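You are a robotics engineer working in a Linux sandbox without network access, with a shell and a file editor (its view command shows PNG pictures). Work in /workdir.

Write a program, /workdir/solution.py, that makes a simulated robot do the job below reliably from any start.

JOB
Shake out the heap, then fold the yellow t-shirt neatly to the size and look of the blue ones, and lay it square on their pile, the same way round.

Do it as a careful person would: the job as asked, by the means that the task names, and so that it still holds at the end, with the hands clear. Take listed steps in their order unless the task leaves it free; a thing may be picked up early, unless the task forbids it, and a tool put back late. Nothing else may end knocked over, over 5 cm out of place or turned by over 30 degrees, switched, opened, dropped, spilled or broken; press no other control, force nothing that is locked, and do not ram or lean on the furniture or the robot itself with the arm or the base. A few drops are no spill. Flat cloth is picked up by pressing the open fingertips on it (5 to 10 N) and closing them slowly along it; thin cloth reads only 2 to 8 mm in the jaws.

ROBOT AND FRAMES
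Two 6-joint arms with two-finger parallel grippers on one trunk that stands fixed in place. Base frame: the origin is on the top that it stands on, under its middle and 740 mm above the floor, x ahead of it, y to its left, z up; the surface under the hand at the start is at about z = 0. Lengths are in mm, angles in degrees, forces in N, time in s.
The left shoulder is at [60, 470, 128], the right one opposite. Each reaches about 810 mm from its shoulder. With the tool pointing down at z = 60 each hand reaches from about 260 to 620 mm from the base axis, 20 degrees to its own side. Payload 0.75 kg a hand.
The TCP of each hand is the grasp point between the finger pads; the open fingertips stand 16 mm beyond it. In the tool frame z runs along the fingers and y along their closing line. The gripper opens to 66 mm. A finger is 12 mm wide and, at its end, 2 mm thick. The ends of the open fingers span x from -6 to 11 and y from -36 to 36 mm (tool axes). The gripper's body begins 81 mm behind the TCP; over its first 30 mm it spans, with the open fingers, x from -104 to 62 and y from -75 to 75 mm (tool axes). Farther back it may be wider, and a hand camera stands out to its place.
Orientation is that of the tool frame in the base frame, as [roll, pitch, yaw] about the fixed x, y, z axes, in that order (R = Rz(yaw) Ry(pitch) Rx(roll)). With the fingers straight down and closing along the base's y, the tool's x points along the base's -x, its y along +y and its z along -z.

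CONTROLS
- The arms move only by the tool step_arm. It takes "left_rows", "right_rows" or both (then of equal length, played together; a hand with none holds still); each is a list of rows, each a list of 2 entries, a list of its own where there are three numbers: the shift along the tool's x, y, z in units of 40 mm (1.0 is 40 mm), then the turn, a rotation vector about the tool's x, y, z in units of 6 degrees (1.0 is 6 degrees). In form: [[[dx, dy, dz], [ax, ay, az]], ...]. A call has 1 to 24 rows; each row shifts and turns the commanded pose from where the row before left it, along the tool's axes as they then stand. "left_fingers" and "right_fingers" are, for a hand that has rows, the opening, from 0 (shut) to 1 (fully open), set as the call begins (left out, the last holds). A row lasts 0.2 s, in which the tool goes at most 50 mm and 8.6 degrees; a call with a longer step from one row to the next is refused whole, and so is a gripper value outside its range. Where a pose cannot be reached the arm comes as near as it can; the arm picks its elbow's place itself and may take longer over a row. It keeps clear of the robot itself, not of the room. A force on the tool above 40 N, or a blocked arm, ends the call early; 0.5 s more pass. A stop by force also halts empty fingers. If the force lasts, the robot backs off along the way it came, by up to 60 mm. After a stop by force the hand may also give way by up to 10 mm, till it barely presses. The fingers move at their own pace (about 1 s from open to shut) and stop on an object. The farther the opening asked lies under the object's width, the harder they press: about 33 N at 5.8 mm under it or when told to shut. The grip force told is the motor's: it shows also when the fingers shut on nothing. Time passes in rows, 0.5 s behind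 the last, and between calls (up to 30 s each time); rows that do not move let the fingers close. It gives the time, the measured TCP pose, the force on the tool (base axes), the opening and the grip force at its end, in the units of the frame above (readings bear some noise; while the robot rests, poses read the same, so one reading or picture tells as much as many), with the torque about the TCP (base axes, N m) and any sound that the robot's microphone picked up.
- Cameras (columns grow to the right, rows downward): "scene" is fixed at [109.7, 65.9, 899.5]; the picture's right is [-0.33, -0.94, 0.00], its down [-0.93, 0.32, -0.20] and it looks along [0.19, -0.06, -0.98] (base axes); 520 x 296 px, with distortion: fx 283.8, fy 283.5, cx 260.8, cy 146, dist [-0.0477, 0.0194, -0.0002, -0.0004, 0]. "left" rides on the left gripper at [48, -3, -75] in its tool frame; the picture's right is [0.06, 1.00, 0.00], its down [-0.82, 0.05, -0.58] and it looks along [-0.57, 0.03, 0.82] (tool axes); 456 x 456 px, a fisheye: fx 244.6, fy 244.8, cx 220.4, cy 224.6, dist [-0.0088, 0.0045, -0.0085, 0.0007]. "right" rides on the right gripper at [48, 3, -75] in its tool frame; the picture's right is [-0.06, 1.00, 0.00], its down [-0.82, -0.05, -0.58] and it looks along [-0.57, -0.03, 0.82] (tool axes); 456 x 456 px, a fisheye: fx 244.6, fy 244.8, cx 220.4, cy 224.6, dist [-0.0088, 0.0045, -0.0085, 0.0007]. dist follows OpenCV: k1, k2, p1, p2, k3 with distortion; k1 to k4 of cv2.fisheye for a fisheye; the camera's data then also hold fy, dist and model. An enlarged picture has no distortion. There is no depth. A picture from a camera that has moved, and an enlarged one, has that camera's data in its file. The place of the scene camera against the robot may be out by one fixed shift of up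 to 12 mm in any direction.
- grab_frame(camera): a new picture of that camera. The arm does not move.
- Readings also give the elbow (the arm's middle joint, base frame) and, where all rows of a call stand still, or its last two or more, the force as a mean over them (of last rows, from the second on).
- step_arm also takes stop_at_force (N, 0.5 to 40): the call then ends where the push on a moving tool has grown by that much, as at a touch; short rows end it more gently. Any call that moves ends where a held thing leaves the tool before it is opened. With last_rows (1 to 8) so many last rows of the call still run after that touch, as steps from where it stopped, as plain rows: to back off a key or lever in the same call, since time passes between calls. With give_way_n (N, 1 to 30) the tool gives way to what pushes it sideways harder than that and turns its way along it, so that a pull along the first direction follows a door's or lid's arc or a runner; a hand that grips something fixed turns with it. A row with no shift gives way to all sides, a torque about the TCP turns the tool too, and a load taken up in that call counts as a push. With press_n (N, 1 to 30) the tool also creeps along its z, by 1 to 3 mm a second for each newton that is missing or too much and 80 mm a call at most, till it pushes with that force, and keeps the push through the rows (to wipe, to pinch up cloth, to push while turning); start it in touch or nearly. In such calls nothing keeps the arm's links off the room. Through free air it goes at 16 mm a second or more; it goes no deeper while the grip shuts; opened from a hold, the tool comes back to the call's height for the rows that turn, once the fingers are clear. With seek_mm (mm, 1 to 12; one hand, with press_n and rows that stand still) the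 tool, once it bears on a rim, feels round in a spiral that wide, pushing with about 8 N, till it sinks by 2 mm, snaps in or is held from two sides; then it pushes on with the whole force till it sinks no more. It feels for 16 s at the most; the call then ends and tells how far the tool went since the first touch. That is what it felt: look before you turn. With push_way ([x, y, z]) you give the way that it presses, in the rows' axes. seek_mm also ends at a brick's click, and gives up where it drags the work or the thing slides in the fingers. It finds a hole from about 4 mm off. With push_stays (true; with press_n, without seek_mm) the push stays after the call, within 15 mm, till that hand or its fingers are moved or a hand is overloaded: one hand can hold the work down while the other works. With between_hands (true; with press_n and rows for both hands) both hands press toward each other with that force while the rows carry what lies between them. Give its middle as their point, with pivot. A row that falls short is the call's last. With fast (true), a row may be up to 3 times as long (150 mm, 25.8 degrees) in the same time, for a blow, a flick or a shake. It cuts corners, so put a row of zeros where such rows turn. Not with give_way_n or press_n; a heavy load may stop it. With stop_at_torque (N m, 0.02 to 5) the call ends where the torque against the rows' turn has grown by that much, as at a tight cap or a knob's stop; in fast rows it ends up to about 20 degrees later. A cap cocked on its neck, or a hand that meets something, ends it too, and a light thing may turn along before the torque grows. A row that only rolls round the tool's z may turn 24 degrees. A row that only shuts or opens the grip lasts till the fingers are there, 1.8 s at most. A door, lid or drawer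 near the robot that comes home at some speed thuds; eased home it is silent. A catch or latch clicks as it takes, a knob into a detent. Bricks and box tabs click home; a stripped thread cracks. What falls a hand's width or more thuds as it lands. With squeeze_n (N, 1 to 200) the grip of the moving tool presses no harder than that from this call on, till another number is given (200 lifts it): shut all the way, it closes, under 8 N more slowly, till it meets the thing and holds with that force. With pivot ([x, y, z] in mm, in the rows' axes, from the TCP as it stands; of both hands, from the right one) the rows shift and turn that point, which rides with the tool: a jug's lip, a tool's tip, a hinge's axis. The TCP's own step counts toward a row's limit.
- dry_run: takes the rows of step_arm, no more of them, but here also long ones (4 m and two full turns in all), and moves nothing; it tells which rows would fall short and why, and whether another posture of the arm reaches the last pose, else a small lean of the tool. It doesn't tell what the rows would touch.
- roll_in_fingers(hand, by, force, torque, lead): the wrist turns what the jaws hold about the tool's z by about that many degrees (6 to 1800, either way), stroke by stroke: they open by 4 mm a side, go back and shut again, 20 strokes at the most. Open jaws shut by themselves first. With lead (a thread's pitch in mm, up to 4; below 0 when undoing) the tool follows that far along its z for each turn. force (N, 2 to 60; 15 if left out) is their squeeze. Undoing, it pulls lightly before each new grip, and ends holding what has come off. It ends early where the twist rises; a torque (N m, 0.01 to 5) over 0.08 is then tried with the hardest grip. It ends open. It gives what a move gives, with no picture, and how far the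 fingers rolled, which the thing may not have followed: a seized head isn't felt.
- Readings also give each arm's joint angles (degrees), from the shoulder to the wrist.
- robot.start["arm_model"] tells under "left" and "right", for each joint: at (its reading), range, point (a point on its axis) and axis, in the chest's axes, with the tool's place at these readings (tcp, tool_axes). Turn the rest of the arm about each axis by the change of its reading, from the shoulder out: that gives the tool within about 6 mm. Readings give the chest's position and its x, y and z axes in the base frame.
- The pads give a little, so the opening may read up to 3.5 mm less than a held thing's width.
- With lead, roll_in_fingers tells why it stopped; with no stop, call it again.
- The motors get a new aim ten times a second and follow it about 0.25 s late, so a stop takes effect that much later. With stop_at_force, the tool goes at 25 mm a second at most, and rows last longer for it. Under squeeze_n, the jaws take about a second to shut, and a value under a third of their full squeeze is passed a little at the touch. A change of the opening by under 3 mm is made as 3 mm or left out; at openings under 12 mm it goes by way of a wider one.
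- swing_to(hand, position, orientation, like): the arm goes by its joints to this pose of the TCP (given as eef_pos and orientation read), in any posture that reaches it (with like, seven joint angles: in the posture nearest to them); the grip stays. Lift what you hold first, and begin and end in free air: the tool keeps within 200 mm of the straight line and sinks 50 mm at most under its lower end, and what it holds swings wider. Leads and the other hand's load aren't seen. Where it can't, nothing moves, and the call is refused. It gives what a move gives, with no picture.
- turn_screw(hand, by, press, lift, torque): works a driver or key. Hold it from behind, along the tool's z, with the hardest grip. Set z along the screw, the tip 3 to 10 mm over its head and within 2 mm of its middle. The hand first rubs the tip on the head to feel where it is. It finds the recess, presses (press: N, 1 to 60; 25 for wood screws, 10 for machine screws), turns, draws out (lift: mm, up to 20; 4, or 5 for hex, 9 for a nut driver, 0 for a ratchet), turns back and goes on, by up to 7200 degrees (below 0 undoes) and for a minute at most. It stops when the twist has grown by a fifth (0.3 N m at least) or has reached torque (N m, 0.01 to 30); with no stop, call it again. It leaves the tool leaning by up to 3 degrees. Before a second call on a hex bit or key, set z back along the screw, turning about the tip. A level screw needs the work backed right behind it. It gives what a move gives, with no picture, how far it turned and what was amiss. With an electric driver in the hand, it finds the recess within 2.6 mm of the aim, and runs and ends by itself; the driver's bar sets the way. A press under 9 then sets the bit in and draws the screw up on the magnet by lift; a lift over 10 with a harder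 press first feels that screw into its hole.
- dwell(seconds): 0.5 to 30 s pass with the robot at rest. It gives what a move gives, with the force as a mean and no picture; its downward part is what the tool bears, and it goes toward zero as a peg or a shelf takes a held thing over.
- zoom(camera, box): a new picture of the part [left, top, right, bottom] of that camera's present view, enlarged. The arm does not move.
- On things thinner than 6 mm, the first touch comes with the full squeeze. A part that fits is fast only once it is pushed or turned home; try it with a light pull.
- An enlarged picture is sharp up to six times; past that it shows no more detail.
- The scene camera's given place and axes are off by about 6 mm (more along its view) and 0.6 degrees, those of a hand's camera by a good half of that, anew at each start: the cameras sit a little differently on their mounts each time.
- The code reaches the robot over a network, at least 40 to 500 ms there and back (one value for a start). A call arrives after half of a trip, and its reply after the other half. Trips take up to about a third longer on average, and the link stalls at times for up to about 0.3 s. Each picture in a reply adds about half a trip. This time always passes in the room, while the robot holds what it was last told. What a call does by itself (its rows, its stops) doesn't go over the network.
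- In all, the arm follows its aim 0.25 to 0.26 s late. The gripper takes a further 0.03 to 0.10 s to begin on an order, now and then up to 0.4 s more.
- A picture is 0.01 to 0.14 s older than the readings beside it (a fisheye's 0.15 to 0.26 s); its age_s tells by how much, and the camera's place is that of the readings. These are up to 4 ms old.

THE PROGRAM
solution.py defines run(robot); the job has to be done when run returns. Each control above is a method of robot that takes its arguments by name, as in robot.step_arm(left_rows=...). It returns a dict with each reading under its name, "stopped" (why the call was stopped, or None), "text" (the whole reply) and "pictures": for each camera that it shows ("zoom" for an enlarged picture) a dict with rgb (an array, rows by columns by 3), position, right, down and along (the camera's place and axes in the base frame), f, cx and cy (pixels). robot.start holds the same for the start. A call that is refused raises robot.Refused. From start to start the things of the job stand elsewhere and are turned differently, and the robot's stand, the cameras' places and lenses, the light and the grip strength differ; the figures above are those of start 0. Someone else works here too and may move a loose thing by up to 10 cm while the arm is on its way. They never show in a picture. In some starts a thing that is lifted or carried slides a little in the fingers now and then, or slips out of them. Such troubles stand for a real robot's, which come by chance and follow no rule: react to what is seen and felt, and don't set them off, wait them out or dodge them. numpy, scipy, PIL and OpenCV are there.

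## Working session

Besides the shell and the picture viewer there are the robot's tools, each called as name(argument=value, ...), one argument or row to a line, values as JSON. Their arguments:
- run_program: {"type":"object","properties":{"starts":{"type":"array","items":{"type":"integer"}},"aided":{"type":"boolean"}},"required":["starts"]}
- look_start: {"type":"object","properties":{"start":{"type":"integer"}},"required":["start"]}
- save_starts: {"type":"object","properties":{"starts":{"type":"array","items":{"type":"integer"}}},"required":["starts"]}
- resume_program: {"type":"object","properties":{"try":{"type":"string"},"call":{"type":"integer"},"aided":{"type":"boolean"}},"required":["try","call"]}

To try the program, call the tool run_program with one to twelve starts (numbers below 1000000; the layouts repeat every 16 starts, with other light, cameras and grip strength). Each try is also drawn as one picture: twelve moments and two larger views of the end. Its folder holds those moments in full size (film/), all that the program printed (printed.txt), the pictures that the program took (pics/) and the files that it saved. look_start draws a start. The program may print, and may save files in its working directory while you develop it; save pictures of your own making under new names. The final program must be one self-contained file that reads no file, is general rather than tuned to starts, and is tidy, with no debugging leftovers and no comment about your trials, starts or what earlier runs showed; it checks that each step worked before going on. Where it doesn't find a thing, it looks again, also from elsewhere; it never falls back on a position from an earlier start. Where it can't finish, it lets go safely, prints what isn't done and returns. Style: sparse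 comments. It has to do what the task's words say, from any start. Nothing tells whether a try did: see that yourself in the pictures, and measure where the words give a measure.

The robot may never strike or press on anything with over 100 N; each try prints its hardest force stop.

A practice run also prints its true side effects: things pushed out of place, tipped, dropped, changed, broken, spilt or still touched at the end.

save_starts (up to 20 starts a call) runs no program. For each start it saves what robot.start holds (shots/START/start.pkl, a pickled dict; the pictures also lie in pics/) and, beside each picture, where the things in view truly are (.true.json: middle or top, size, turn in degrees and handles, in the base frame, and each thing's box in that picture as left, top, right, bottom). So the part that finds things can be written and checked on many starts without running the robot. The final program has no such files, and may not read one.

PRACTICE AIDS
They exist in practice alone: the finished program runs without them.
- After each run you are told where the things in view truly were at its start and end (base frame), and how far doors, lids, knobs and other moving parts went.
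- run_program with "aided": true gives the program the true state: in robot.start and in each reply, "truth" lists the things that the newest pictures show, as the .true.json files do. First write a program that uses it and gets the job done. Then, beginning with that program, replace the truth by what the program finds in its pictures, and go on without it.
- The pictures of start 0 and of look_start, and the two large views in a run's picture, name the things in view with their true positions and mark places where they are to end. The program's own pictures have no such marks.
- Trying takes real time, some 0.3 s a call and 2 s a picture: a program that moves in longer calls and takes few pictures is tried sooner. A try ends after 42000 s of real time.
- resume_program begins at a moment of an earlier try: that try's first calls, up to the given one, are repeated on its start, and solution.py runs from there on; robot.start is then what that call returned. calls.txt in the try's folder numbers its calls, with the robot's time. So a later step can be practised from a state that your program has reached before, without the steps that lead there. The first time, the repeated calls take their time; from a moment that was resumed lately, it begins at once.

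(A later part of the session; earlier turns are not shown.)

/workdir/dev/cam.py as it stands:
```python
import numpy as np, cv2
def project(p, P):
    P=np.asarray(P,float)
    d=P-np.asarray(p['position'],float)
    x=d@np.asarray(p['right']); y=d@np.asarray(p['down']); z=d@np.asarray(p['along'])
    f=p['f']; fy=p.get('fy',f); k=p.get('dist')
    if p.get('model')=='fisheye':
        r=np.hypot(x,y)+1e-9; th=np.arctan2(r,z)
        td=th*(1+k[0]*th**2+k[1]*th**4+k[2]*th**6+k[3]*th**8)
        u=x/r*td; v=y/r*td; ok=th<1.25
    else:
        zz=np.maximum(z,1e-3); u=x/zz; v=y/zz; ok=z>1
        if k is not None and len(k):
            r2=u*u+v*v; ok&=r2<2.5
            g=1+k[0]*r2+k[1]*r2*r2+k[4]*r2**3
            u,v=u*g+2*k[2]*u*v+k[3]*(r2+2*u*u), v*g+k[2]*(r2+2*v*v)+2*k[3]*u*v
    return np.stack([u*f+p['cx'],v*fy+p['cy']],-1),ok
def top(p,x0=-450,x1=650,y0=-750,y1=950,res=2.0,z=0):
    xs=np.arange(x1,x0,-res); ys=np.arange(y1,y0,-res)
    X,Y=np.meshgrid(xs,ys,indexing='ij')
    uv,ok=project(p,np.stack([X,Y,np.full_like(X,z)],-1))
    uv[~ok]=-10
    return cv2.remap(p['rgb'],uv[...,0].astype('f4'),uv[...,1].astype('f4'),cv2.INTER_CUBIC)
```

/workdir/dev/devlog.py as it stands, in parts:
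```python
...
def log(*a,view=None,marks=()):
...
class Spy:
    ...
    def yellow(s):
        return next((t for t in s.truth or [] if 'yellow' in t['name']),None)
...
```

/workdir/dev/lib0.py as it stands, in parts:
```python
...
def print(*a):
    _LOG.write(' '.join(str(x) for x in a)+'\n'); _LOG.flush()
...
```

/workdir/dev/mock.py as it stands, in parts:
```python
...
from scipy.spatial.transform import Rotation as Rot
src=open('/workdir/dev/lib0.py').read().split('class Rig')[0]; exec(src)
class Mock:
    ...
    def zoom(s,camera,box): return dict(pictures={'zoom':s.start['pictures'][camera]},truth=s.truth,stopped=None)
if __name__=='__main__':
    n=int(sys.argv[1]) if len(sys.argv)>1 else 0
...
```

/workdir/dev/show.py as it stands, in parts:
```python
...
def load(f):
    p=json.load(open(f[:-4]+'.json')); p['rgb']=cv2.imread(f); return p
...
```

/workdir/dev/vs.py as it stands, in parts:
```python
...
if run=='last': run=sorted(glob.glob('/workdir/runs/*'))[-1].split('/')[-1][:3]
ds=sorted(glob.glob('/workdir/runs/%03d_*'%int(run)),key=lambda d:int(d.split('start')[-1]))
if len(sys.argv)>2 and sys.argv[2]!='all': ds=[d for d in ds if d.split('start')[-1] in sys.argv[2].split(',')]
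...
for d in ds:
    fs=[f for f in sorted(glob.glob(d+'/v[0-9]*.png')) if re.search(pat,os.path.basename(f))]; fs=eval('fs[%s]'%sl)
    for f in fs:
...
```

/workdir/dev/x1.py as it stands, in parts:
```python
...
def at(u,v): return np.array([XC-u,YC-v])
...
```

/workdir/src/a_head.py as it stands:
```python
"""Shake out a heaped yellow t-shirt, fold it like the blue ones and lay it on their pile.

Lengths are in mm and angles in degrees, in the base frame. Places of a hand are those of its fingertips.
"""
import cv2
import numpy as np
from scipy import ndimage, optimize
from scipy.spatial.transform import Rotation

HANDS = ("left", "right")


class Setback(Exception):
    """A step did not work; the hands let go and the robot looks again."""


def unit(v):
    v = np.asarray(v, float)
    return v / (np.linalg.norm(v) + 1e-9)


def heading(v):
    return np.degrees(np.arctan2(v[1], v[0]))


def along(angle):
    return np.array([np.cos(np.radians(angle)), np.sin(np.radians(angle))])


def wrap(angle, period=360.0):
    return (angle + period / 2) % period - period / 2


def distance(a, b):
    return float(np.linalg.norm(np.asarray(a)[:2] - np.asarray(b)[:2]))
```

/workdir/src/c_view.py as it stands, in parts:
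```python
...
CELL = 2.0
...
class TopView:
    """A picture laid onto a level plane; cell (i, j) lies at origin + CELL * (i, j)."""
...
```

View /workdir/tmp/m.png

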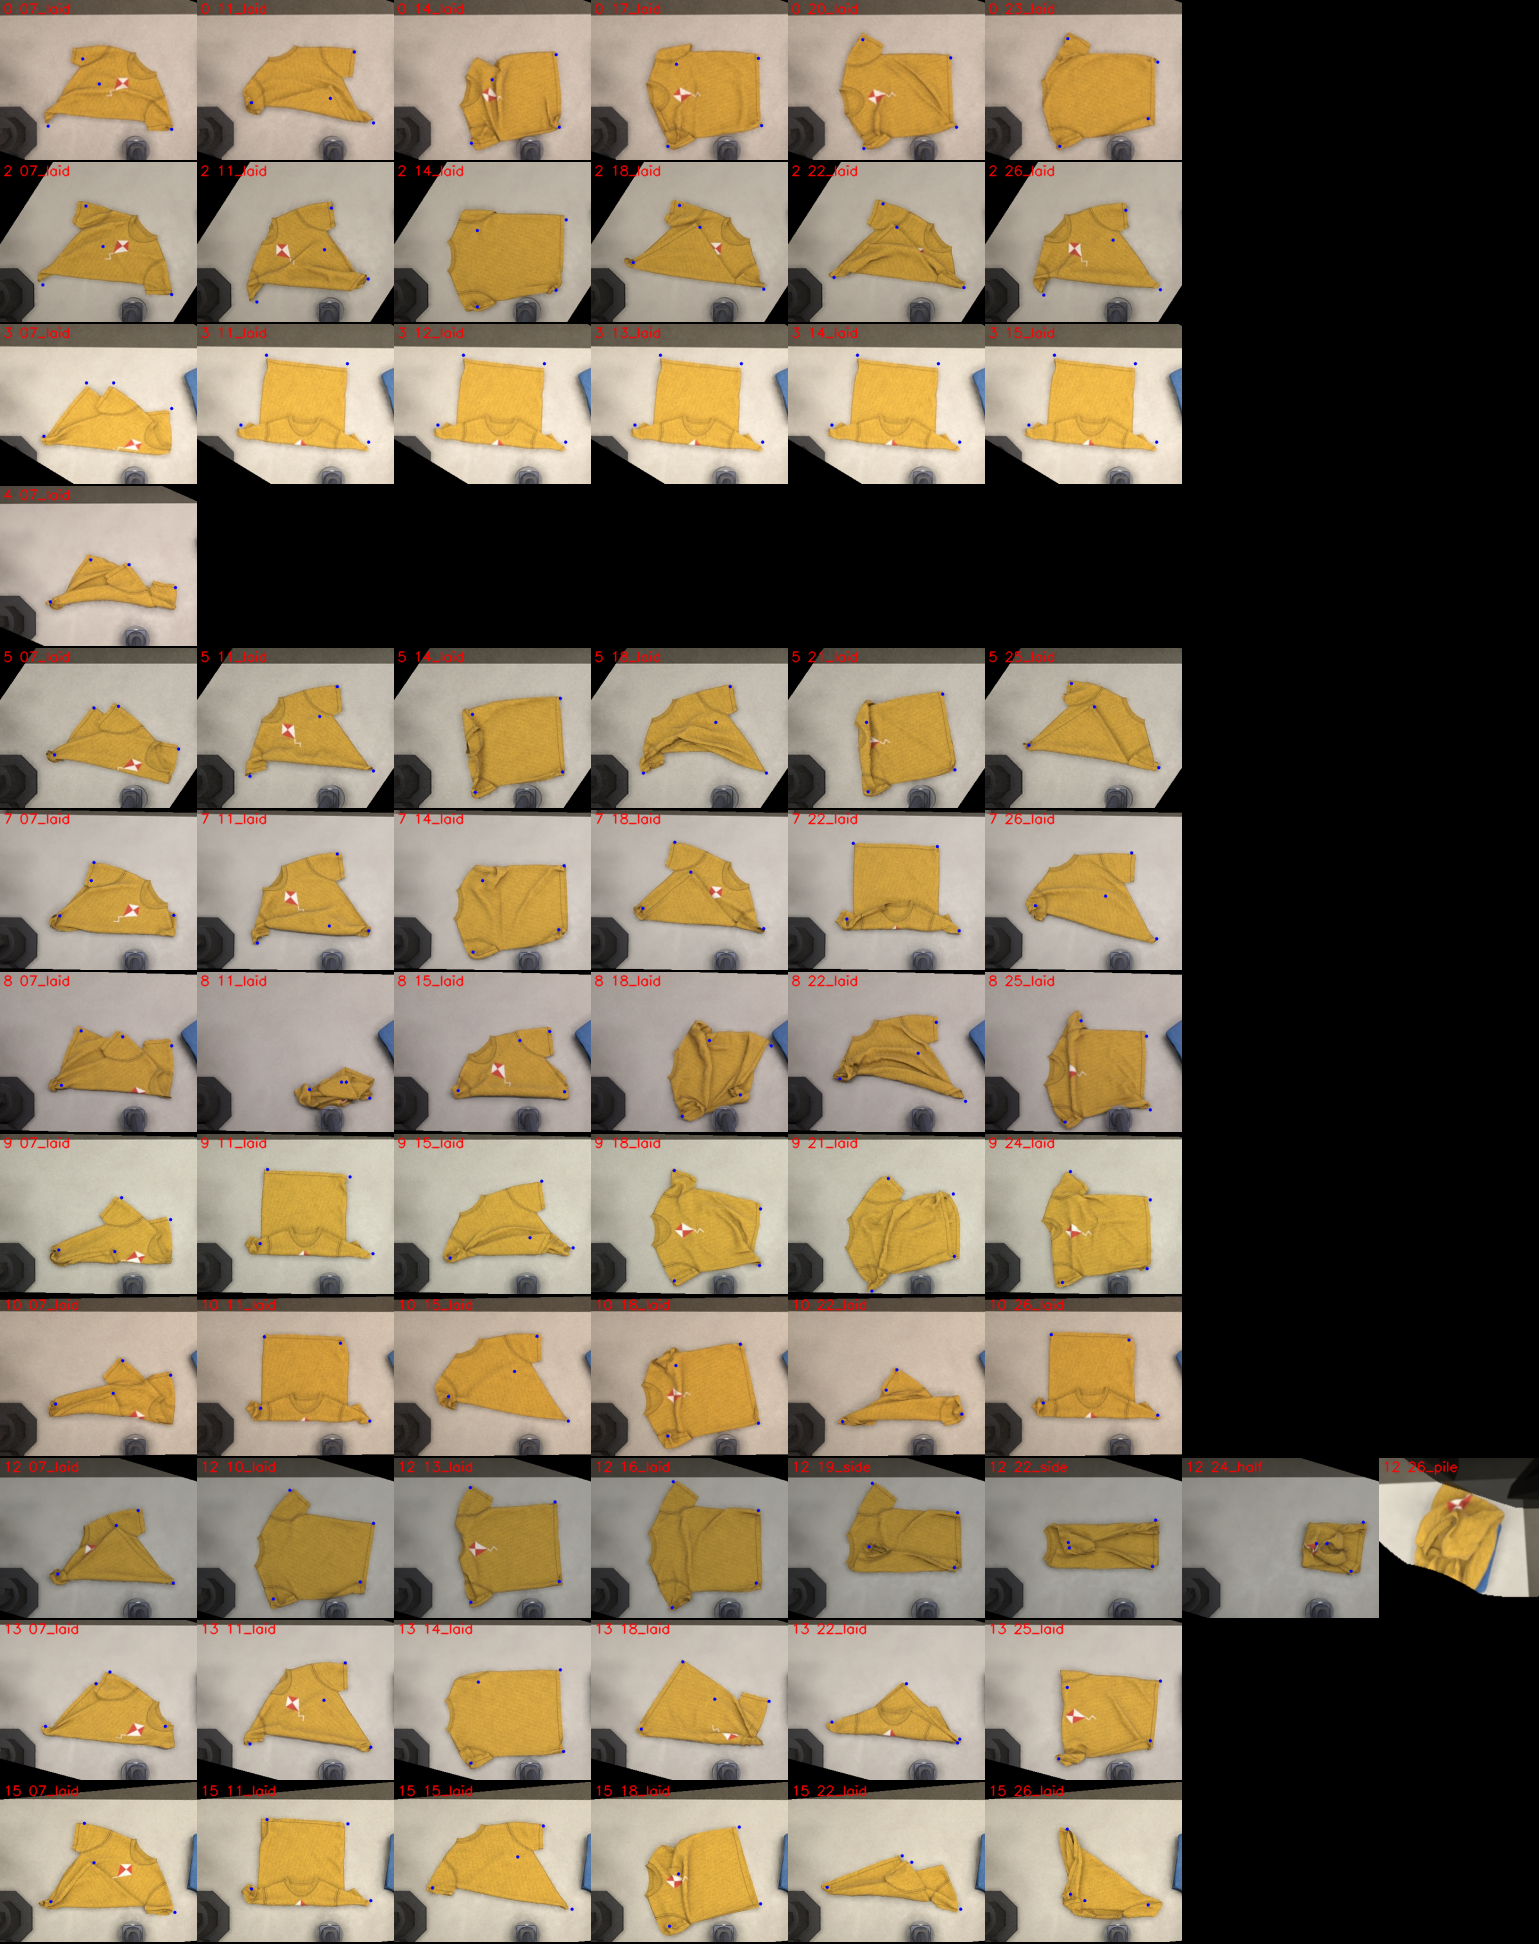

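```bash
cd /workdir; cat > dev/rv.py <<'EOF'
import sys,pickle,glob,cv2,numpy as np
sys.path.insert(0,'/workdir/dev')
from cam import top
# usage: rv.py "run:start:v,v ..." [area] [res]   (v = number of the logged view)
def rec(run,s): return pickle.load(open(glob.glob('/workdir/runs/%03d_start%s'%(int(run),s))[0]+'/rec.pkl','rb'))
if __name__=='__main__':
    area=eval(sys.argv[2]) if len(sys.argv)>2 else (-20,530,-200,380); res=float(sys.argv[3]) if len(sys.argv)>3 else 1.2
    ims=[]
    for it in sys.argv[1].split():
        run,s,vs=it.split(':'); R=rec(run,s)
        for v in vs.split(','):
            r=[r for r in R if r['v']==int(v)-1][-1]; im=top(r['pic'],*area,res,5)[...,::-1].copy()
            for x in range(0,600,100): cv2.putText(im,str(x),(2,int((area[1]-x)/res)),0,.35,(0,100,0))
            for y in range(-500,600,100): cv2.putText(im,'|'+str(y),(int((area[3]-y)/res),im.shape[0]-4),0,.35,(0,100,0))
            cv2.putText(im,f'{s}/{v}',(40,14),0,.5,(0,0,255)); ims.append(im)
    n=min(len(ims),max(1,1995//ims[0].shape[1])); ims+=[ims[0]*0]*(-len(ims)%n)
    cv2.imwrite('/workdir/tmp/m.png',np.vstack([np.hstack(ims[i:i+n]) for i in range(0,len(ims),n)]))
EOF
python3 dev/rv.py "14:12:10,13,16,19,22,24 14:2:14 14:13:14"; tail -42 runs/014_start12/log.txt | cut -c1-170; grep -h -B1 SETBACK runs/014_*/log.txt | cut -c1-200 | uniq | head -40
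```

```text
  [73 t=173.9 +28] 3r P L[ 24 201  22] F[1 1 9] w39.0 g0.1 R[ 119 -101   19] F[ 0 -1  9] w40.0 g0.0 
  [74 t=179.8 +132] 1r P L[ 22 200  22] F[-1 -1  9] w4.3 g10.8 R[ 118 -101   19] F[-2 -2  9] w3.7 g33.2 
  [75 t=182.5 +51] 9r  L[250 203  32] F[-3  3  0] w4.1 g10.1 R[ 184 -107   31] F[-1 -2  2] w3.7 g32.5 
  [76 t=183.9 +26] 1r  L[252 202  31] F[-3  4  0] w40.0 g0.0 R[ 185 -107   30] F[-1 -2  2] w39.7 g0.0 
  [77 t=187.0 +29] 11r  L[263 500 189] F[-4 -2 -3] w40.1 g0.0 R[ 280 -504  224] F[-4  0 -3] w39.7 g0.0 
<v19> side area 1044
    truth {'own_corners': [[363, -128, 12], [158, -117, 23], [237, 203, 14], [474, 192, 2]], 'neck': [232, 281, 2], 'lies_open': 0.69, 'top_z': 44, 'corners': [[361, -131
  [79 t=190.9 +3] 12r  L[444 166  50] F[1 0 2] w40.1 g0.1 R[358 -97  48] F[1 1 2] w39.7 g0.0 
<v20> sight left [449. 180.] [-6.  2.] 0.988 [-4.   4.   4.8]
<v21> sight right [ 347. -109.] [4. 2.] 0.985 [12.  -6.   2.7]
  [82 t=193.5 +6] 2r  L[449 180  25] F[ 2 -1  2] w40.1 g0.0 R[ 354 -115   18] F[4 5 4] w39.9 g0.5 
  [83 t=195.7 +31] 4r P L[451 179  19] F[ 2 -2 12] w39.4 g0.6 R[ 355 -114   18] F[ 2  3 10] w39.9 g0.6 
  [84 t=201.7 +102] 1r P L[451 178  19] F[0 0 7] w3.6 g10.0 R[ 355 -113   18] F[-1  0  8] w4.3 g8.1 
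  [85 t=204.6 +45] 10r  L[217 185  37] F[ 1 -1  2] w3.7 g10.5 R[ 322 -122   23] F[5 6 0] w4.0 g7.7 
  [86 t=206.9 +44] 1r  L[217 186  35] F[ 1 -1  2] w39.6 g0.1 R[ 322 -122   23] F[1 1 0] w40.0 g0.1 
  [87 t=210.0 +31] 11r  L[265 502 183] F[-3 -1 -3] w39.7 g0.1 R[ 276 -508  224] F[ 0  0 -2] w40.0 g0.0 
<v22> side area 704
    truth {'own_corners': [[337, -132, 2], [162, -119, 19], [251, 197, 14], [231, 193, 27]], 'neck': [248, 279, 2], 'lies_open': 0.47, 'top_z': 40, 'corners': [[339, -132
strip [-85.92371161  79.98104045] 28.900267394405464 445.07878682792153
  [89 t=213.3 +3] 9r  L[242 244  51] F[0 0 2] w39.7 g0.0 
<v23> sight left [240. 258.] [ 2. -2.] 0.925 [2.  2.  3.9]
  [91 t=215.2 +4] 2r  L[238 260  27] F[ 0 -2  2] w39.7 g0.0 
  [92 t=216.9 +18] 4r P L[239 260  19] F[-1  0 10] w39.8 g0.4 
  [93 t=222.8 +93] 1r P L[239 260  19] F[0 0 7] w3.2 g7.7 
  [94 t=226.5 +62] 14r  L[239 -98  26] F[-4 12  3] w3.1 g7.4 
  [95 t=227.9 +30] 1r  L[ 240 -100   27] F[-1  4  3] w39.0 g0.0 
  [96 t=232.0 +33] 16r  L[266 505 184] F[-2 -1 -2] w39.0 g0.0 
<v24> half area 398
    truth {'own_corners': [[327, -173, 2], [143, -126, 25], [247, -36, 17], [247, 3, 4]], 'neck': [230, -92, 25], 'lies_open': 0.28, 'top_z': 69, 'corners': [[327, 36, 25
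pack [-85.90567713  95.29106778] 245.05777905389516 486.60534700426274
  [98 t=236.4 +13] 14r  R[269  30  57] F[-1 -1  2] w50.0 g0.1 
<v25> sight right [234.  40.] [4. 0.] 0.719 [ 8.  -8.   2.6]
  [100 t=238.8 +38] 2r  R[244  31  28] F[4 5 5] w49.1 g0.2 
  [101 t=240.5 +42] 4r P R[244  32  28] F[2 2 7] w49.2 g0.4 
  [102 t=242.8 +66] 1r P R[245  33  25] F[3 6 8] w6.7 g20.4 
  [103 t=244.9 +60] 6r  R[238 -87 266] F[ 0  1 -3] w6.5 g20.0 
  [104 t=249.2 +104] 14r  R[ 212 -337  307] F[2 2 3] w5.1 g33.2 
  [106 t=252.6 +86] 10r  R[ 418 -402   75] F[-1  0  2] w5.0 g33.1 
  [107 t=254.1 +47] 1r  R[ 419 -403   73] F[-1  0  2] w39.9 g0.1 
  [108 t=257.5 +53] 12r  R[ 386 -396  270] F[ 1  0 -3] w40.0 g0.1 
<v26> pile {'name': 'folded blue t-shirt', 'centre': [323.0, -369.0, 31.0], 'size': [189.0, 229.0, 21.0], 'yaw': 72.0, 'tilt': 0, 'foot_top_z': [21.0, 42.0]}
    truth {'own_corners': [[188, -360, 57], [256, -312, 66], [357, -374, 68], [387, -389, 51]], 'neck': [299, -337, 66], 'lies_open': 0.26, 'top_z': 102, 'corners': [[478
side 3
SETBACK the right hand cannot reach [455. 238.  35.]
--
side 3
SETBACK the right hand cannot reach [454. 237.  35.]
--
side 3
SETBACK the right hand cannot reach [454. 237.  35.]
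--
side 3
SETBACK the right hand cannot reach [454. 237.  35.]
--
side 3
SETBACK the right hand cannot reach [454. 237.  35.]
--
  [46 t=113.4 +222] 5r P R[310 258  21] F[ -4 -12   8] w4.5 g24.4 
SETBACK right hand out of reach, approached as far as the arm can
```

View /workdir/tmp/m.png

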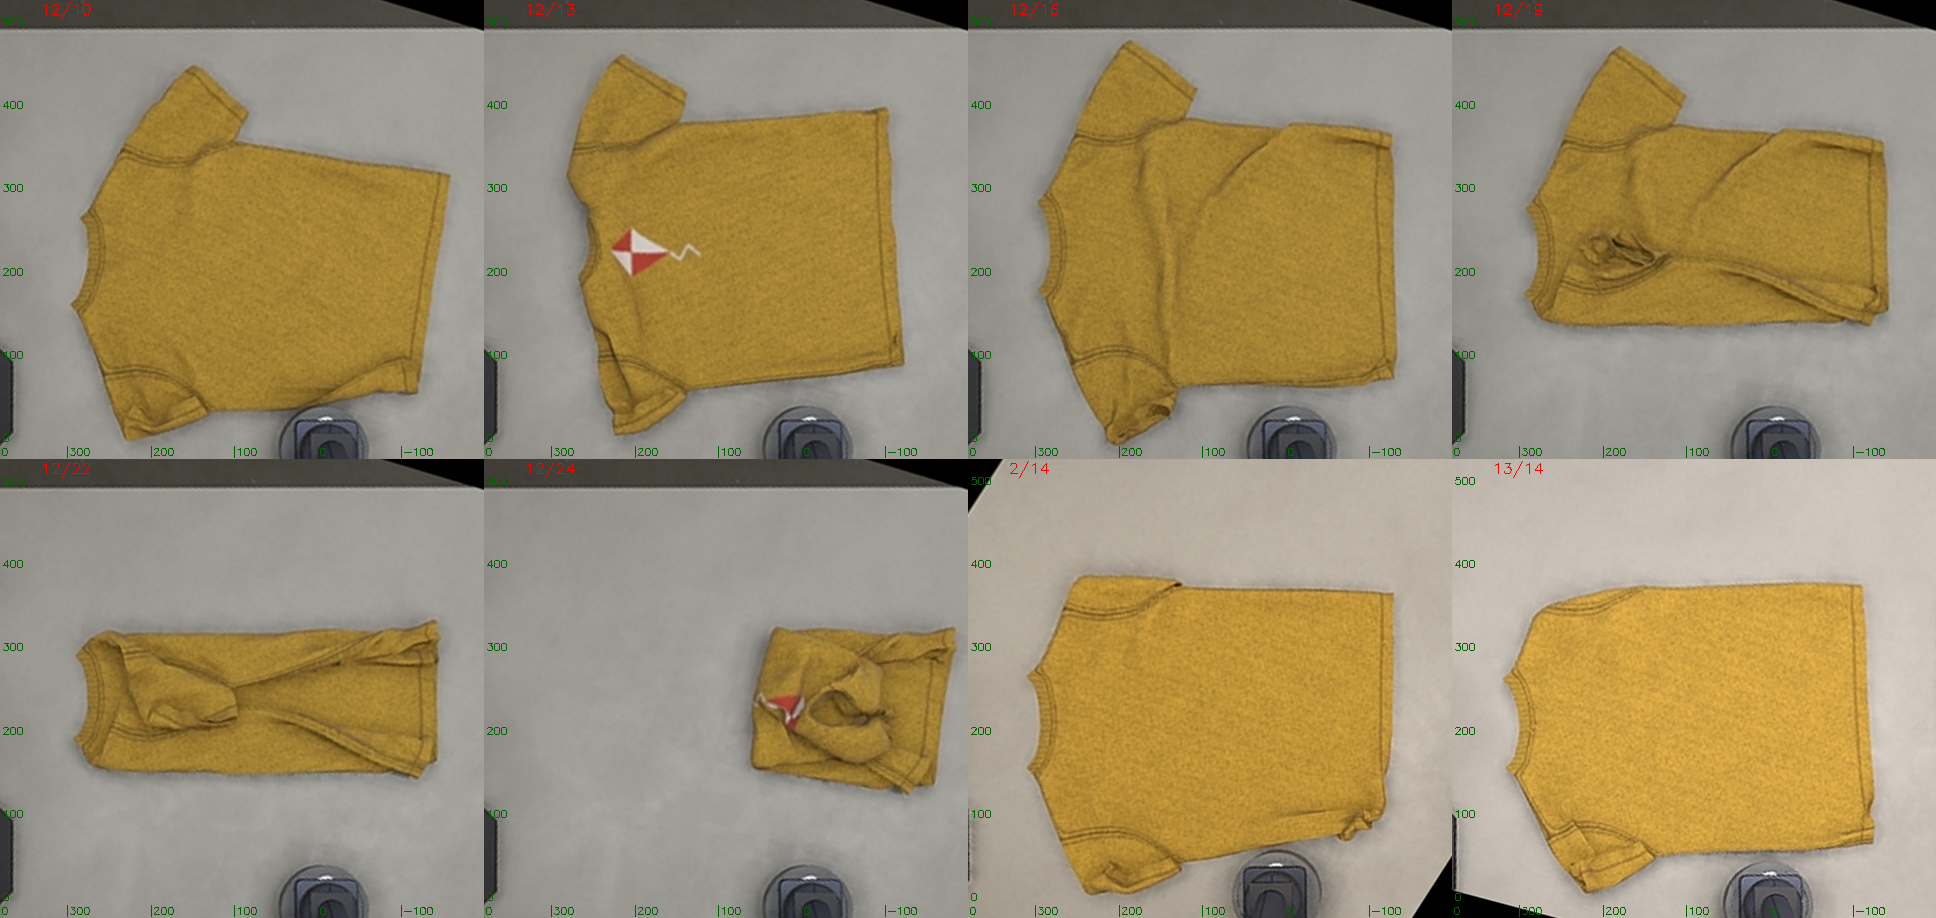

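View /workdir/runs/014_start12/film.png

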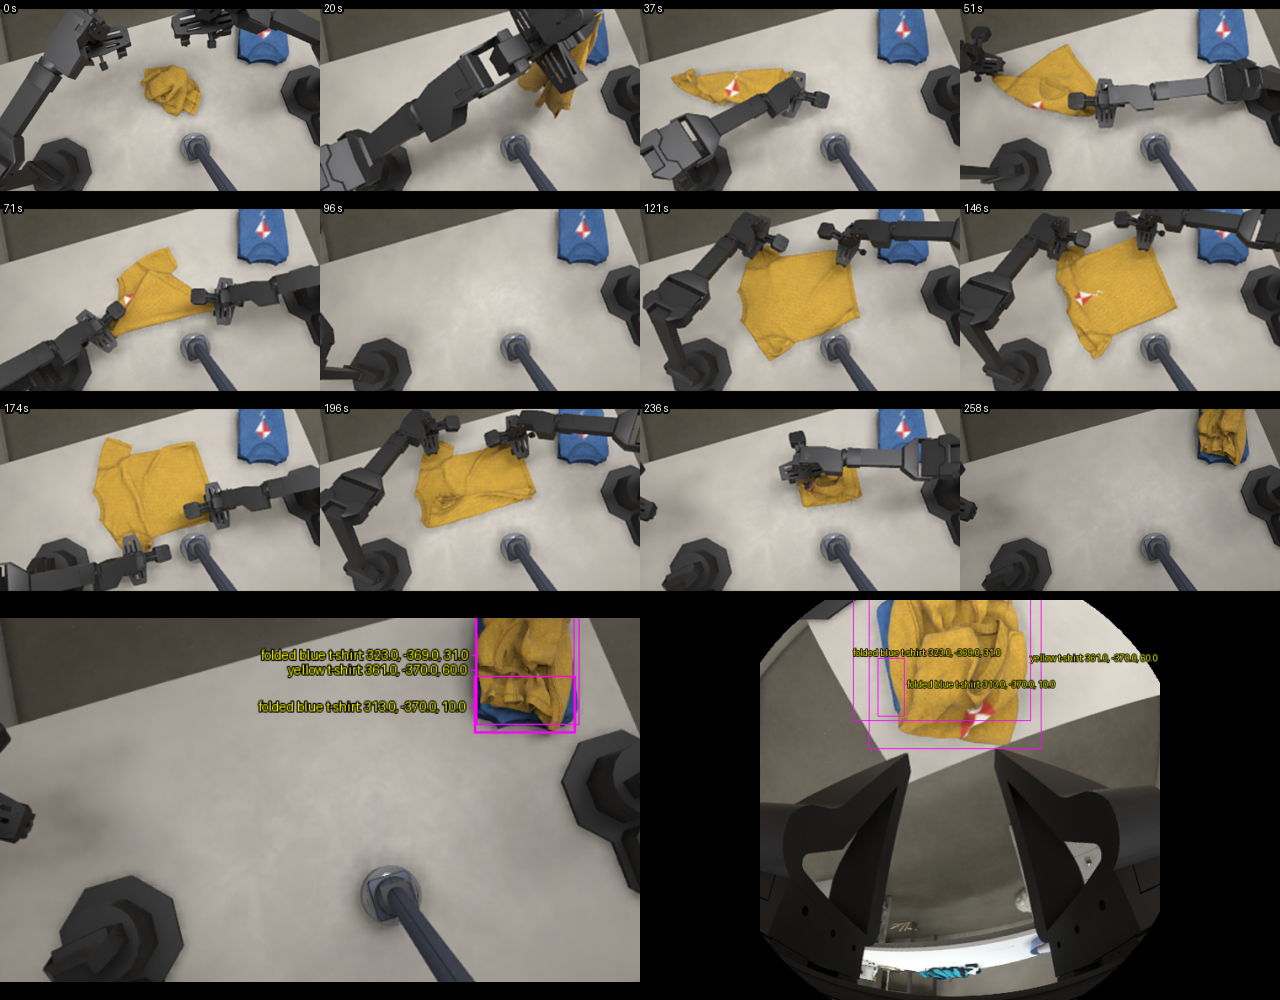

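```bash
cd /workdir; cat > tmp/a.py <<'EOF'
import glob,re,numpy as np
for d in sorted(glob.glob('runs/014_*'),key=lambda d:int(d.split('start')[-1])%3):
    s=int(d.split('start')[-1]); L=[l for l in open(d+'/log.txt') if l.startswith('  [')]
    out=[];pt=0;pw={}
    for l in L:
        t=float(re.search(r't=([\d.]+)',l)[1]); hs=re.findall(r'([LR])\[[^\]]*\] F\[[^\]]*\] w([\d.]+) g([\d.]+)',l)
        cl=[(h,w,g) for h,w,g in hs if float(w)<15 and pw.get(h,66)>30]
        if cl: out.append(f"{t-pt:.0f}s:"+'/'.join(f"{h}{w}g{float(g):.0f}" for h,w,g in cl))
        for h,w,g in hs: pw[h]=float(w)
        pt=t
    print(s%3,s,' '.join(out))
    S=[re.search(r'sight (\w+) \[(.*?)\] \[(.*?)\] ([\d.]+) \[(.*?)\]',l) for l in open(d+'/log.txt')]; S=[m for m in S if m]
    for h in ('left','right'):
        o=np.array([np.array(m[5].split(),float)[:2]-np.array(m[3].split(),float) for m in S if m[1]==h and float(m[4])>.85]); q=[float(m[4]) for m in S if m[1]==h]
        print('      ',h,o.mean(0).round(),o.std(0).round(),'min q',min(q),'z',[m[5].split()[2] for m in S if m[1]==h][-1])
EOF
python3 tmp/a.py; grep -n "laid\|^  \[3[0-9] \|^  \[4[0-4] " runs/014_start12/log.txt | cut -c1-120 | head -20; sed -n '38,46p' runs/014_start12/calls.txt
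```

```text
0 3 1s:L3.0g21 2s:L4.0g21 2s:R4.2g21 2s:L3.4g21 2s:R3.4g21
       left [ 7. -3.] [2. 2.] min q 0.927 z 2.8
       right [ 20. -13.] [0. 1.] min q 0.984 z 2.1
0 9 1s:L3.4g26 6s:L4.0g8 2s:R4.1g26 2s:L3.2g26 2s:R2.9g26 1s:L3.1g26 6s:R4.0g8 6s:L3.8g9/R2.3g26 6s:L4.0g26/R3.8g9 6s:L3.8g26/R3.1g4 6s:L3.4g26/R4.1g9
       left [ 5. -2.] [2. 2.] min q 0.919 z 3.
       right [  3. -21.] [2. 1.] min q 0.966 z 2.8
0 15 1s:L3.6g32 2s:L5.2g32 6s:R4.0g7 1s:L3.2g32 6s:R4.0g10 1s:L2.8g33 2s:R3.2g33 6s:L4.0g10/R2.4g32 6s:L3.2g12 6s:R4.0g11 2s:L3.6g32 2s:R4.8g33 6s:L2.8g11 6s:R4.0g10
       left [ -6. -14.] [2. 6.] min q 0.962 z 7.2
       right [ 0. -4.] [2. 4.] min q 0.881 z 7.3
0 0 2s:L4.5g33 2s:L3.4g33 6s:R4.8g10 6s:L3.9g10 2s:R3.4g33 2s:L2.0g33/R4.5g33 2s:L4.2g33/R3.9g33 2s:L4.2g32/R4.2g33 6s:L3.9g9/R4.5g9 6s:L4.2g10/R3.9g33
       left [-6. -6.] [2. 3.] min q 0.935 z 1.5
       right [-13.  -4.] [1. 2.] min q 0.959 z 2.4
0 12 2s:L2.6g33 2s:L3.9g33 2s:R3.2g33 6s:L3.9g10/R3.3g32 2s:L4.7g33/R2.4g33 2s:L3.3g33/R3.1g33 6s:L4.3g11/R3.7g33 6s:L3.6g10/R4.3g8 6s:L3.2g8 2s:R6.7g20
       left [-0.  3.] [2. 2.] min q 0.925 z 3.9
       right [ 9. -7.] [2. 1.] min q 0.719 z 2.6
1 13 3s:L4.6g29 6s:L4.1g7 7s:R6.3g14 6s:L4.1g7 6s:R4.7g8 6s:L3.8g9/R3.3g29 6s:L3.3g5 3s:R3.7g29 6s:L4.0g11 2s:R3.6g29 2s:L2.8g29/R2.8g29 2s:L3.0g29 6s:R3.5g8
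       left [ 6. -4.] [3. 6.] min q 0.933 z 3.6
       right [-1. -1.] [1. 2.] min q 0.986 z -0.5
1 10 2s:L3.1g33 2s:L2.9g33 2s:R4.9g33 6s:L3.6g11 2s:R2.0g33 2s:L2.4g33 3s:R3.4g32 2s:L3.4g33/R2.7g33 6s:L4.2g8 3s:R4.1g32 3s:L2.9g33 6s:R3.7g12 2s:L3.6g33 6s:R3.6g13
       left [-14.  -1.] [3. 7.] min q 0.922 z 4.9
       right [-3.  6.] [3. 3.] min q 0.867 z 5.
1 4 2s:L3.4g24 2s:L3.5g24 7s:R6.2g10 3s:L5.0g23 6s:R4.5g24
       left [-1.  4.] [2. 2.] min q 0.929 z 1.6
       right [ 0. -6.] [0. 0.] min q 0.596 z 4.7
1 7 3s:L4.4g28 6s:L4.8g9 3s:R3.7g28 6s:L4.1g9 2s:R2.7g28 6s:L4.1g7/R4.1g28 6s:L3.7g10 2s:R2.7g28 6s:L3.7g10 6s:R4.1g8 2s:L3.7g28 2s:R4.1g28 6s:L4.1g9/R4.4g7
       left [ 6. 10.] [2. 2.] min q 0.958 z 3.4
       right [-2. 16.] [1. 6.] min q 0.887 z 1.8
2 5 2s:L4.0g21 1s:L4.3g5 1s:R6.3g9 2s:L4.0g6 2s:R4.0g5 1s:L4.6g8/R3.0g21 1s:L7.6g11 1s:R3.6g11 1s:L4.0g12/R3.0g21 1s:L3.0g21 1s:R4.0g10 1s:L4.6g6 1s:R5.0g8
       left [-6. -5.] [1. 2.] min q 0.931 z 4.1
       right [-7.  9.] [1. 1.] min q 0.975 z 3.9
2 8 1s:L3.6g31 1s:L3.2g31 1s:R3.6g5 1s:L5.1g11 1s:R5.4g17 1s:L4.8g15 1s:R3.6g31 1s:L3.1g15/R7.7g20 1s:L6.0g18 1s:R2.9g31 1s:L4.4g19/R3.2g31 1s:L4.8g15/R3.7g11
       left [-26.  -6.] [5. 4.] min q 0.867 z 4.3
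       right [-19. -12.] [2. 5.] min q 0.927 z 6.8
2 2 1s:L5.8g9 1s:L3.4g20 1s:R3.0g20 1s:L4.2g8 1s:R3.4g8 1s:L3.9g9/R3.9g21 1s:L2.9g20 1s:R3.9g9 1s:L3.6g20 1s:R6.1g9 1s:L4.0g7 1s:R4.8g9 1s:L4.8g10/R5.7g10
       left [-12. -14.] [3. 7.] min q 0.936 z 3.6
       right [-22.  -0.] [4. 5.] min q 0.946 z 5.4
34:  [30 t=71.4 +39] 1r  L[138 289  32] F[-1 -2  0] w39.4 g0.1 R[ 123 -129   22] F[ 2  5 -1] w39.0 g0.1 
35:  [31 t=74.6 +40] 11r  L[264 499 188] F[-2  0 -3] w39.4 g0.0 R[ 279 -505  220] F[-3  1 -3] w39.0 g0.0 
36:<v07> laid area 726
39:  [33 t=78.9 +6] 14r  L[371   8  45] F[ 1 -1  2] w39.4 g0.2 R[ 140 -130   51] F[1 1 2] w39.0 g0.0 
42:  [36 t=81.3 +12] 2r  L[358  -3  22] F[ 0 -1  6] w39.3 g0.1 R[ 117 -136   25] F[0 1 3] w39.0 g0.0 
43:  [37 t=83.0 +31] 4r P L[358  -4  21] F[ 3 -2  9] w39.2 g0.0 R[ 117 -134   18] F[2 0 9] w38.9 g0.0 
44:  [38 t=89.0 +121] 1r P L[358  -5  21] F[-1  2  8] w3.9 g9.5 R[ 116 -133   19] F[-1  0  8] w3.3 g32.5 
45:  [39 t=93.5 +92] 18r  L[508 207 471] F[ 4 -2  2] w3.9 g9.1 R[ 517 -106  389] F[8 8 7] w3.2 g33.0 
46:  [40 t=96.5 +51] 9r F L[504 211 482] F[-7  3 -9] w3.9 g9.0 R[ 513 -109  399] F[-7 -5 -8] w3.2 g32.3 
47:  [41 t=101.1 +100] 18r  L[ 28 204  29] F[ 1 -2  3] w3.9 g9.5 R[ 117 -108   23] F[3 5 3] w3.2 g33.1 
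48:  [42 t=106.9 +137] 1r  L[ 27 206  29] F[0 0 2] w39.8 g0.2 R[ 116 -110   23] F[1 1 1] w39.0 g0.1 
49:  [43 t=110.2 +41] 12r  L[262 500 182] F[-2  0 -2] w39.8 g0.0 R[ 272 -510  224] F[-4  0 -3] w39.2 g0.0 
50:<v10> laid area 1343
63:<v13> laid area 1277
77:<v16> laid area 1408
38 89.0 s step_arm
39 93.5 s step_arm
40 96.5 s step_arm
41 101.1 s step_arm
42 106.9 s step_arm
43 110.2 s step_arm
44 110.5 s zoom
45 114.3 s step_arm
46 114.7 s grab_frame
```

```bash
cd /workdir; cat > src/d_shirt.py <<'EOF'

# ---------------------------------------------------------------- the shirt's shape

# Half of the flat shirt's outline as (across, down from the collar's tips).
HALF = np.array([(0, 16), (30, 11), (52, 0), (74, 18), (132, 45), (190, 80), (242, 120), (201, 188), (160, 180),
                 (157, 437)], float)
OUTLINE = np.vstack([HALF[1:], HALF[::-1] * (-1, 1)])
SLEEVE_TIP, HEM_CORNER, PRINT = HALF[6], HALF[9], np.array([0.0, 110.0])


def clip_polygon(polygon, heights):
    """The part of a polygon whose corners' heights are below zero."""
    after, next_heights = np.roll(polygon, -1, axis=0), np.roll(heights, -1)
    cuts = polygon + (after - polygon) * (heights / (heights - next_heights + 1e-9))[:, None]
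    keep = np.stack([heights <= 0, heights * next_heights < 0], axis=1)
    return np.stack([polygon, cuts], axis=1)[keep]


class Lie:
    """How the shirt lies: the place and heading of its middle, and one straight fold or none."""

    MIDDLE = np.array([0.0, 220.0])

    def __init__(self, x, y, angle, fold_angle=0.0, fold_distance=1000.0):
        self.values = np.array([x, y, angle, fold_angle, fold_distance])
        self.middle = self.values[:2]
        self.across, self.down = along(angle - 90), along(angle)
        self.normal = along(fold_angle)
        self.fit = 0.0

    def beyond_fold(self, points):
        return (np.asarray(points, float) - self.MIDDLE) @ self.normal - self.values[4]

    def place(self, points):
        """Where points of the flat shirt lie on the table."""
        points = np.asarray(points, float)
        folded = points - self.MIDDLE - 2 * np.maximum(self.beyond_fold(points), 0)[..., None] * self.normal
        return self.middle + folded @ np.array([self.across, self.down])

    def locate(self, places):
        """Where places on the table lie on the shirt's unfolded part."""
        return (np.asarray(places, float) - self.middle) @ np.array([self.across, self.down]).T + self.MIDDLE

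    def parts(self):
        heights = self.beyond_fold(OUTLINE)
        return [self.place(p) for p in (clip_polygon(OUTLINE, heights), clip_polygon(OUTLINE, -heights)) if len(p) > 2]

    def draw(self, shape, origin, cell):
        image = np.zeros(shape, "u1")
        for part in self.parts():
            cv2.fillPoly(image, [((part - origin) / cell * 16)[:, ::-1].round().astype("i4")], 1, shift=4)
        return image > 0


def fit_lie(view, cloth, folded):
    """The lie whose outline covers the seen cloth best; its fit is the shared area over the joint one."""
    centre = view.places[cloth].mean(0)

    def overlap(lie, step):
        drawn = lie.draw(cloth[::step, ::step].shape, view.origin, CELL * step) & view.seen[::step, ::step]
        real = cloth[::step, ::step]
        return np.count_nonzero(drawn & real) / np.count_nonzero(drawn | real)

    folds = [(a, d) for a in range(0, 360, 12) for d in (0, 25, 50, 80, 110, 140)] if folded else [()]
    angles = np.arange(0, 360, 8)
    turns = np.array([(along(a - 90), along(a)) for a in angles])
    known = ndimage.uniform_filter(np.where(view.seen, cloth, 0.5), 5)
    guesses = []
    for fold in folds:
        points = np.argwhere(Lie(0, 0, 90, *fold).draw((56, 56), -420, 15)) * 15.0 - 420
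        middle = points.mean(0)
        shared = view.at(known, centre + (points - middle) @ turns).sum(1) * 15 ** 2
        best = shared.argmax()
        joint = len(points) * 15 ** 2 + cloth.sum() * CELL ** 2 - shared[best]
        guesses += [(shared[i] / joint, [*centre - middle @ turns[i], angles[i], *fold])
                    for i in ([best] if folded else np.argsort(-shared)[:10])]

    def refine(values, step, rounds):
        steps = np.vstack([np.zeros(len(values)), np.diag([14, 14, 5, 6, 12][:len(values)])]) * step / 3
        found = optimize.minimize(lambda v: -overlap(Lie(*v), step), values, method="Nelder-Mead",
                                  options={"initial_simplex": values + steps, "maxfev": rounds})
        return -found.fun, found.x

    ranked = sorted(guesses, key=lambda g: -g[0])[:14]
    ranked = sorted((refine(np.array(v), 3, 110) for _, v in ranked), key=lambda g: -g[0])[:3]
    fit, values = max((refine(v, 1, 160) for _, v in ranked), key=lambda g: g[0])
    lie = Lie(*values)
    lie.fit = fit
    return lie

EOF
cat > dev/off.py <<'EOF'
import sys,pickle,glob,time,os,re
exec(''.join(open(f).read() for f in ['/workdir/src/a_head.py']+sorted(glob.glob('/workdir/src/[b-y]_*.py'))))
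def log(*a,**k): pass
def views(run,pat):
    for d in sorted(glob.glob('/workdir/runs/%03d_*'%run),key=lambda d:int(d.split('start')[-1])):
        if not os.path.exists(d+'/rec.pkl'): continue
        R=pickle.load(open(d+'/rec.pkl','rb')); seen=None
        for f in sorted(glob.glob(d+'/v[0-9]*.png')):
            m=re.match(r'v(\d+)_(.*).png',os.path.basename(f))
            if not re.search(pat,m[2]): continue
            rs=[r for r in R if r['v']==int(m[1])-1 and r['name']=='zoom'] or [r for r in R if r['v']<int(m[1]) and r['name']=='zoom']
            r=rs[-1]; t=next((t for t in r['truth'] or [] if 'yellow' in t['name']),None)
            if t and seen==t['own_corners']: continue
            seen=t and t['own_corners']
            yield d.split('start')[-1]+'/'+m[1],r['pic'],t
def show(V,polys=(),marks=(),text='',crop=True):
    im=V.rgb[...,::-1].copy()
    for p,c in polys: cv2.polylines(im,[((p-V.origin)/CELL)[:,::-1].round().astype(int)],True,c,1)
    for m,c in marks: cv2.circle(im,tuple(((np.array(m[:2])-V.origin)/CELL)[::-1].round().astype(int).tolist()),4,c,-1)
    im=im[::-1,::-1]
    im=(im[35:315,65:375] if crop else im).copy()
    for i,t in enumerate(text.split('\n')): cv2.putText(im,t,(3,16+16*i),0,.55,(0,0,255),1,cv2.LINE_AA)
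    return im
def sheet(ims,n=9,W=1980):
    ims=ims+[ims[0]*0]*(-len(ims)%n); im=np.vstack([np.hstack(ims[i:i+n]) for i in range(0,len(ims),n)])
    if im.shape[1]>W: im=cv2.resize(im,None,fx=W/im.shape[1],fy=W/im.shape[1],interpolation=cv2.INTER_AREA)
    cv2.imwrite('/workdir/tmp/m.png',im)
EOF
cat > tmp/a.py <<'EOF'
exec(open('/workdir/dev/off.py').read())
ims=[]; t0=time.time()
for name,pic,t in views(14,'laid'):
    V=TopView(pic); c=V.yellow(); a=fit_lie(V,c,False); b=fit_lie(V,c,True); L=a if a.fit>b.fit-.01 else b
    K=L.place([HEM_CORNER,HEM_CORNER*(-1,1),SLEEVE_TIP*(-1,1),SLEEVE_TIP]); T=np.array(t['own_corners'])[:,:2]
    e=min((np.linalg.norm(K-T,axis=1),np.linalg.norm(K[[1,0,3,2]]-T,axis=1)),key=sum)
    ims.append(show(V,[(p,c) for p,c in zip(L.parts(),((255,0,0),(0,140,0)))],[(m,(0,0,255)) for m in T],f'{name} {a.fit:.2f} {b.fit:.2f}\n{e.astype(int)}'))
print(len(ims),(time.time()-t0)/len(ims)); sheet(ims)
EOF
python3 tmp/a.py
```

```text
61 0.8138606939159456
```

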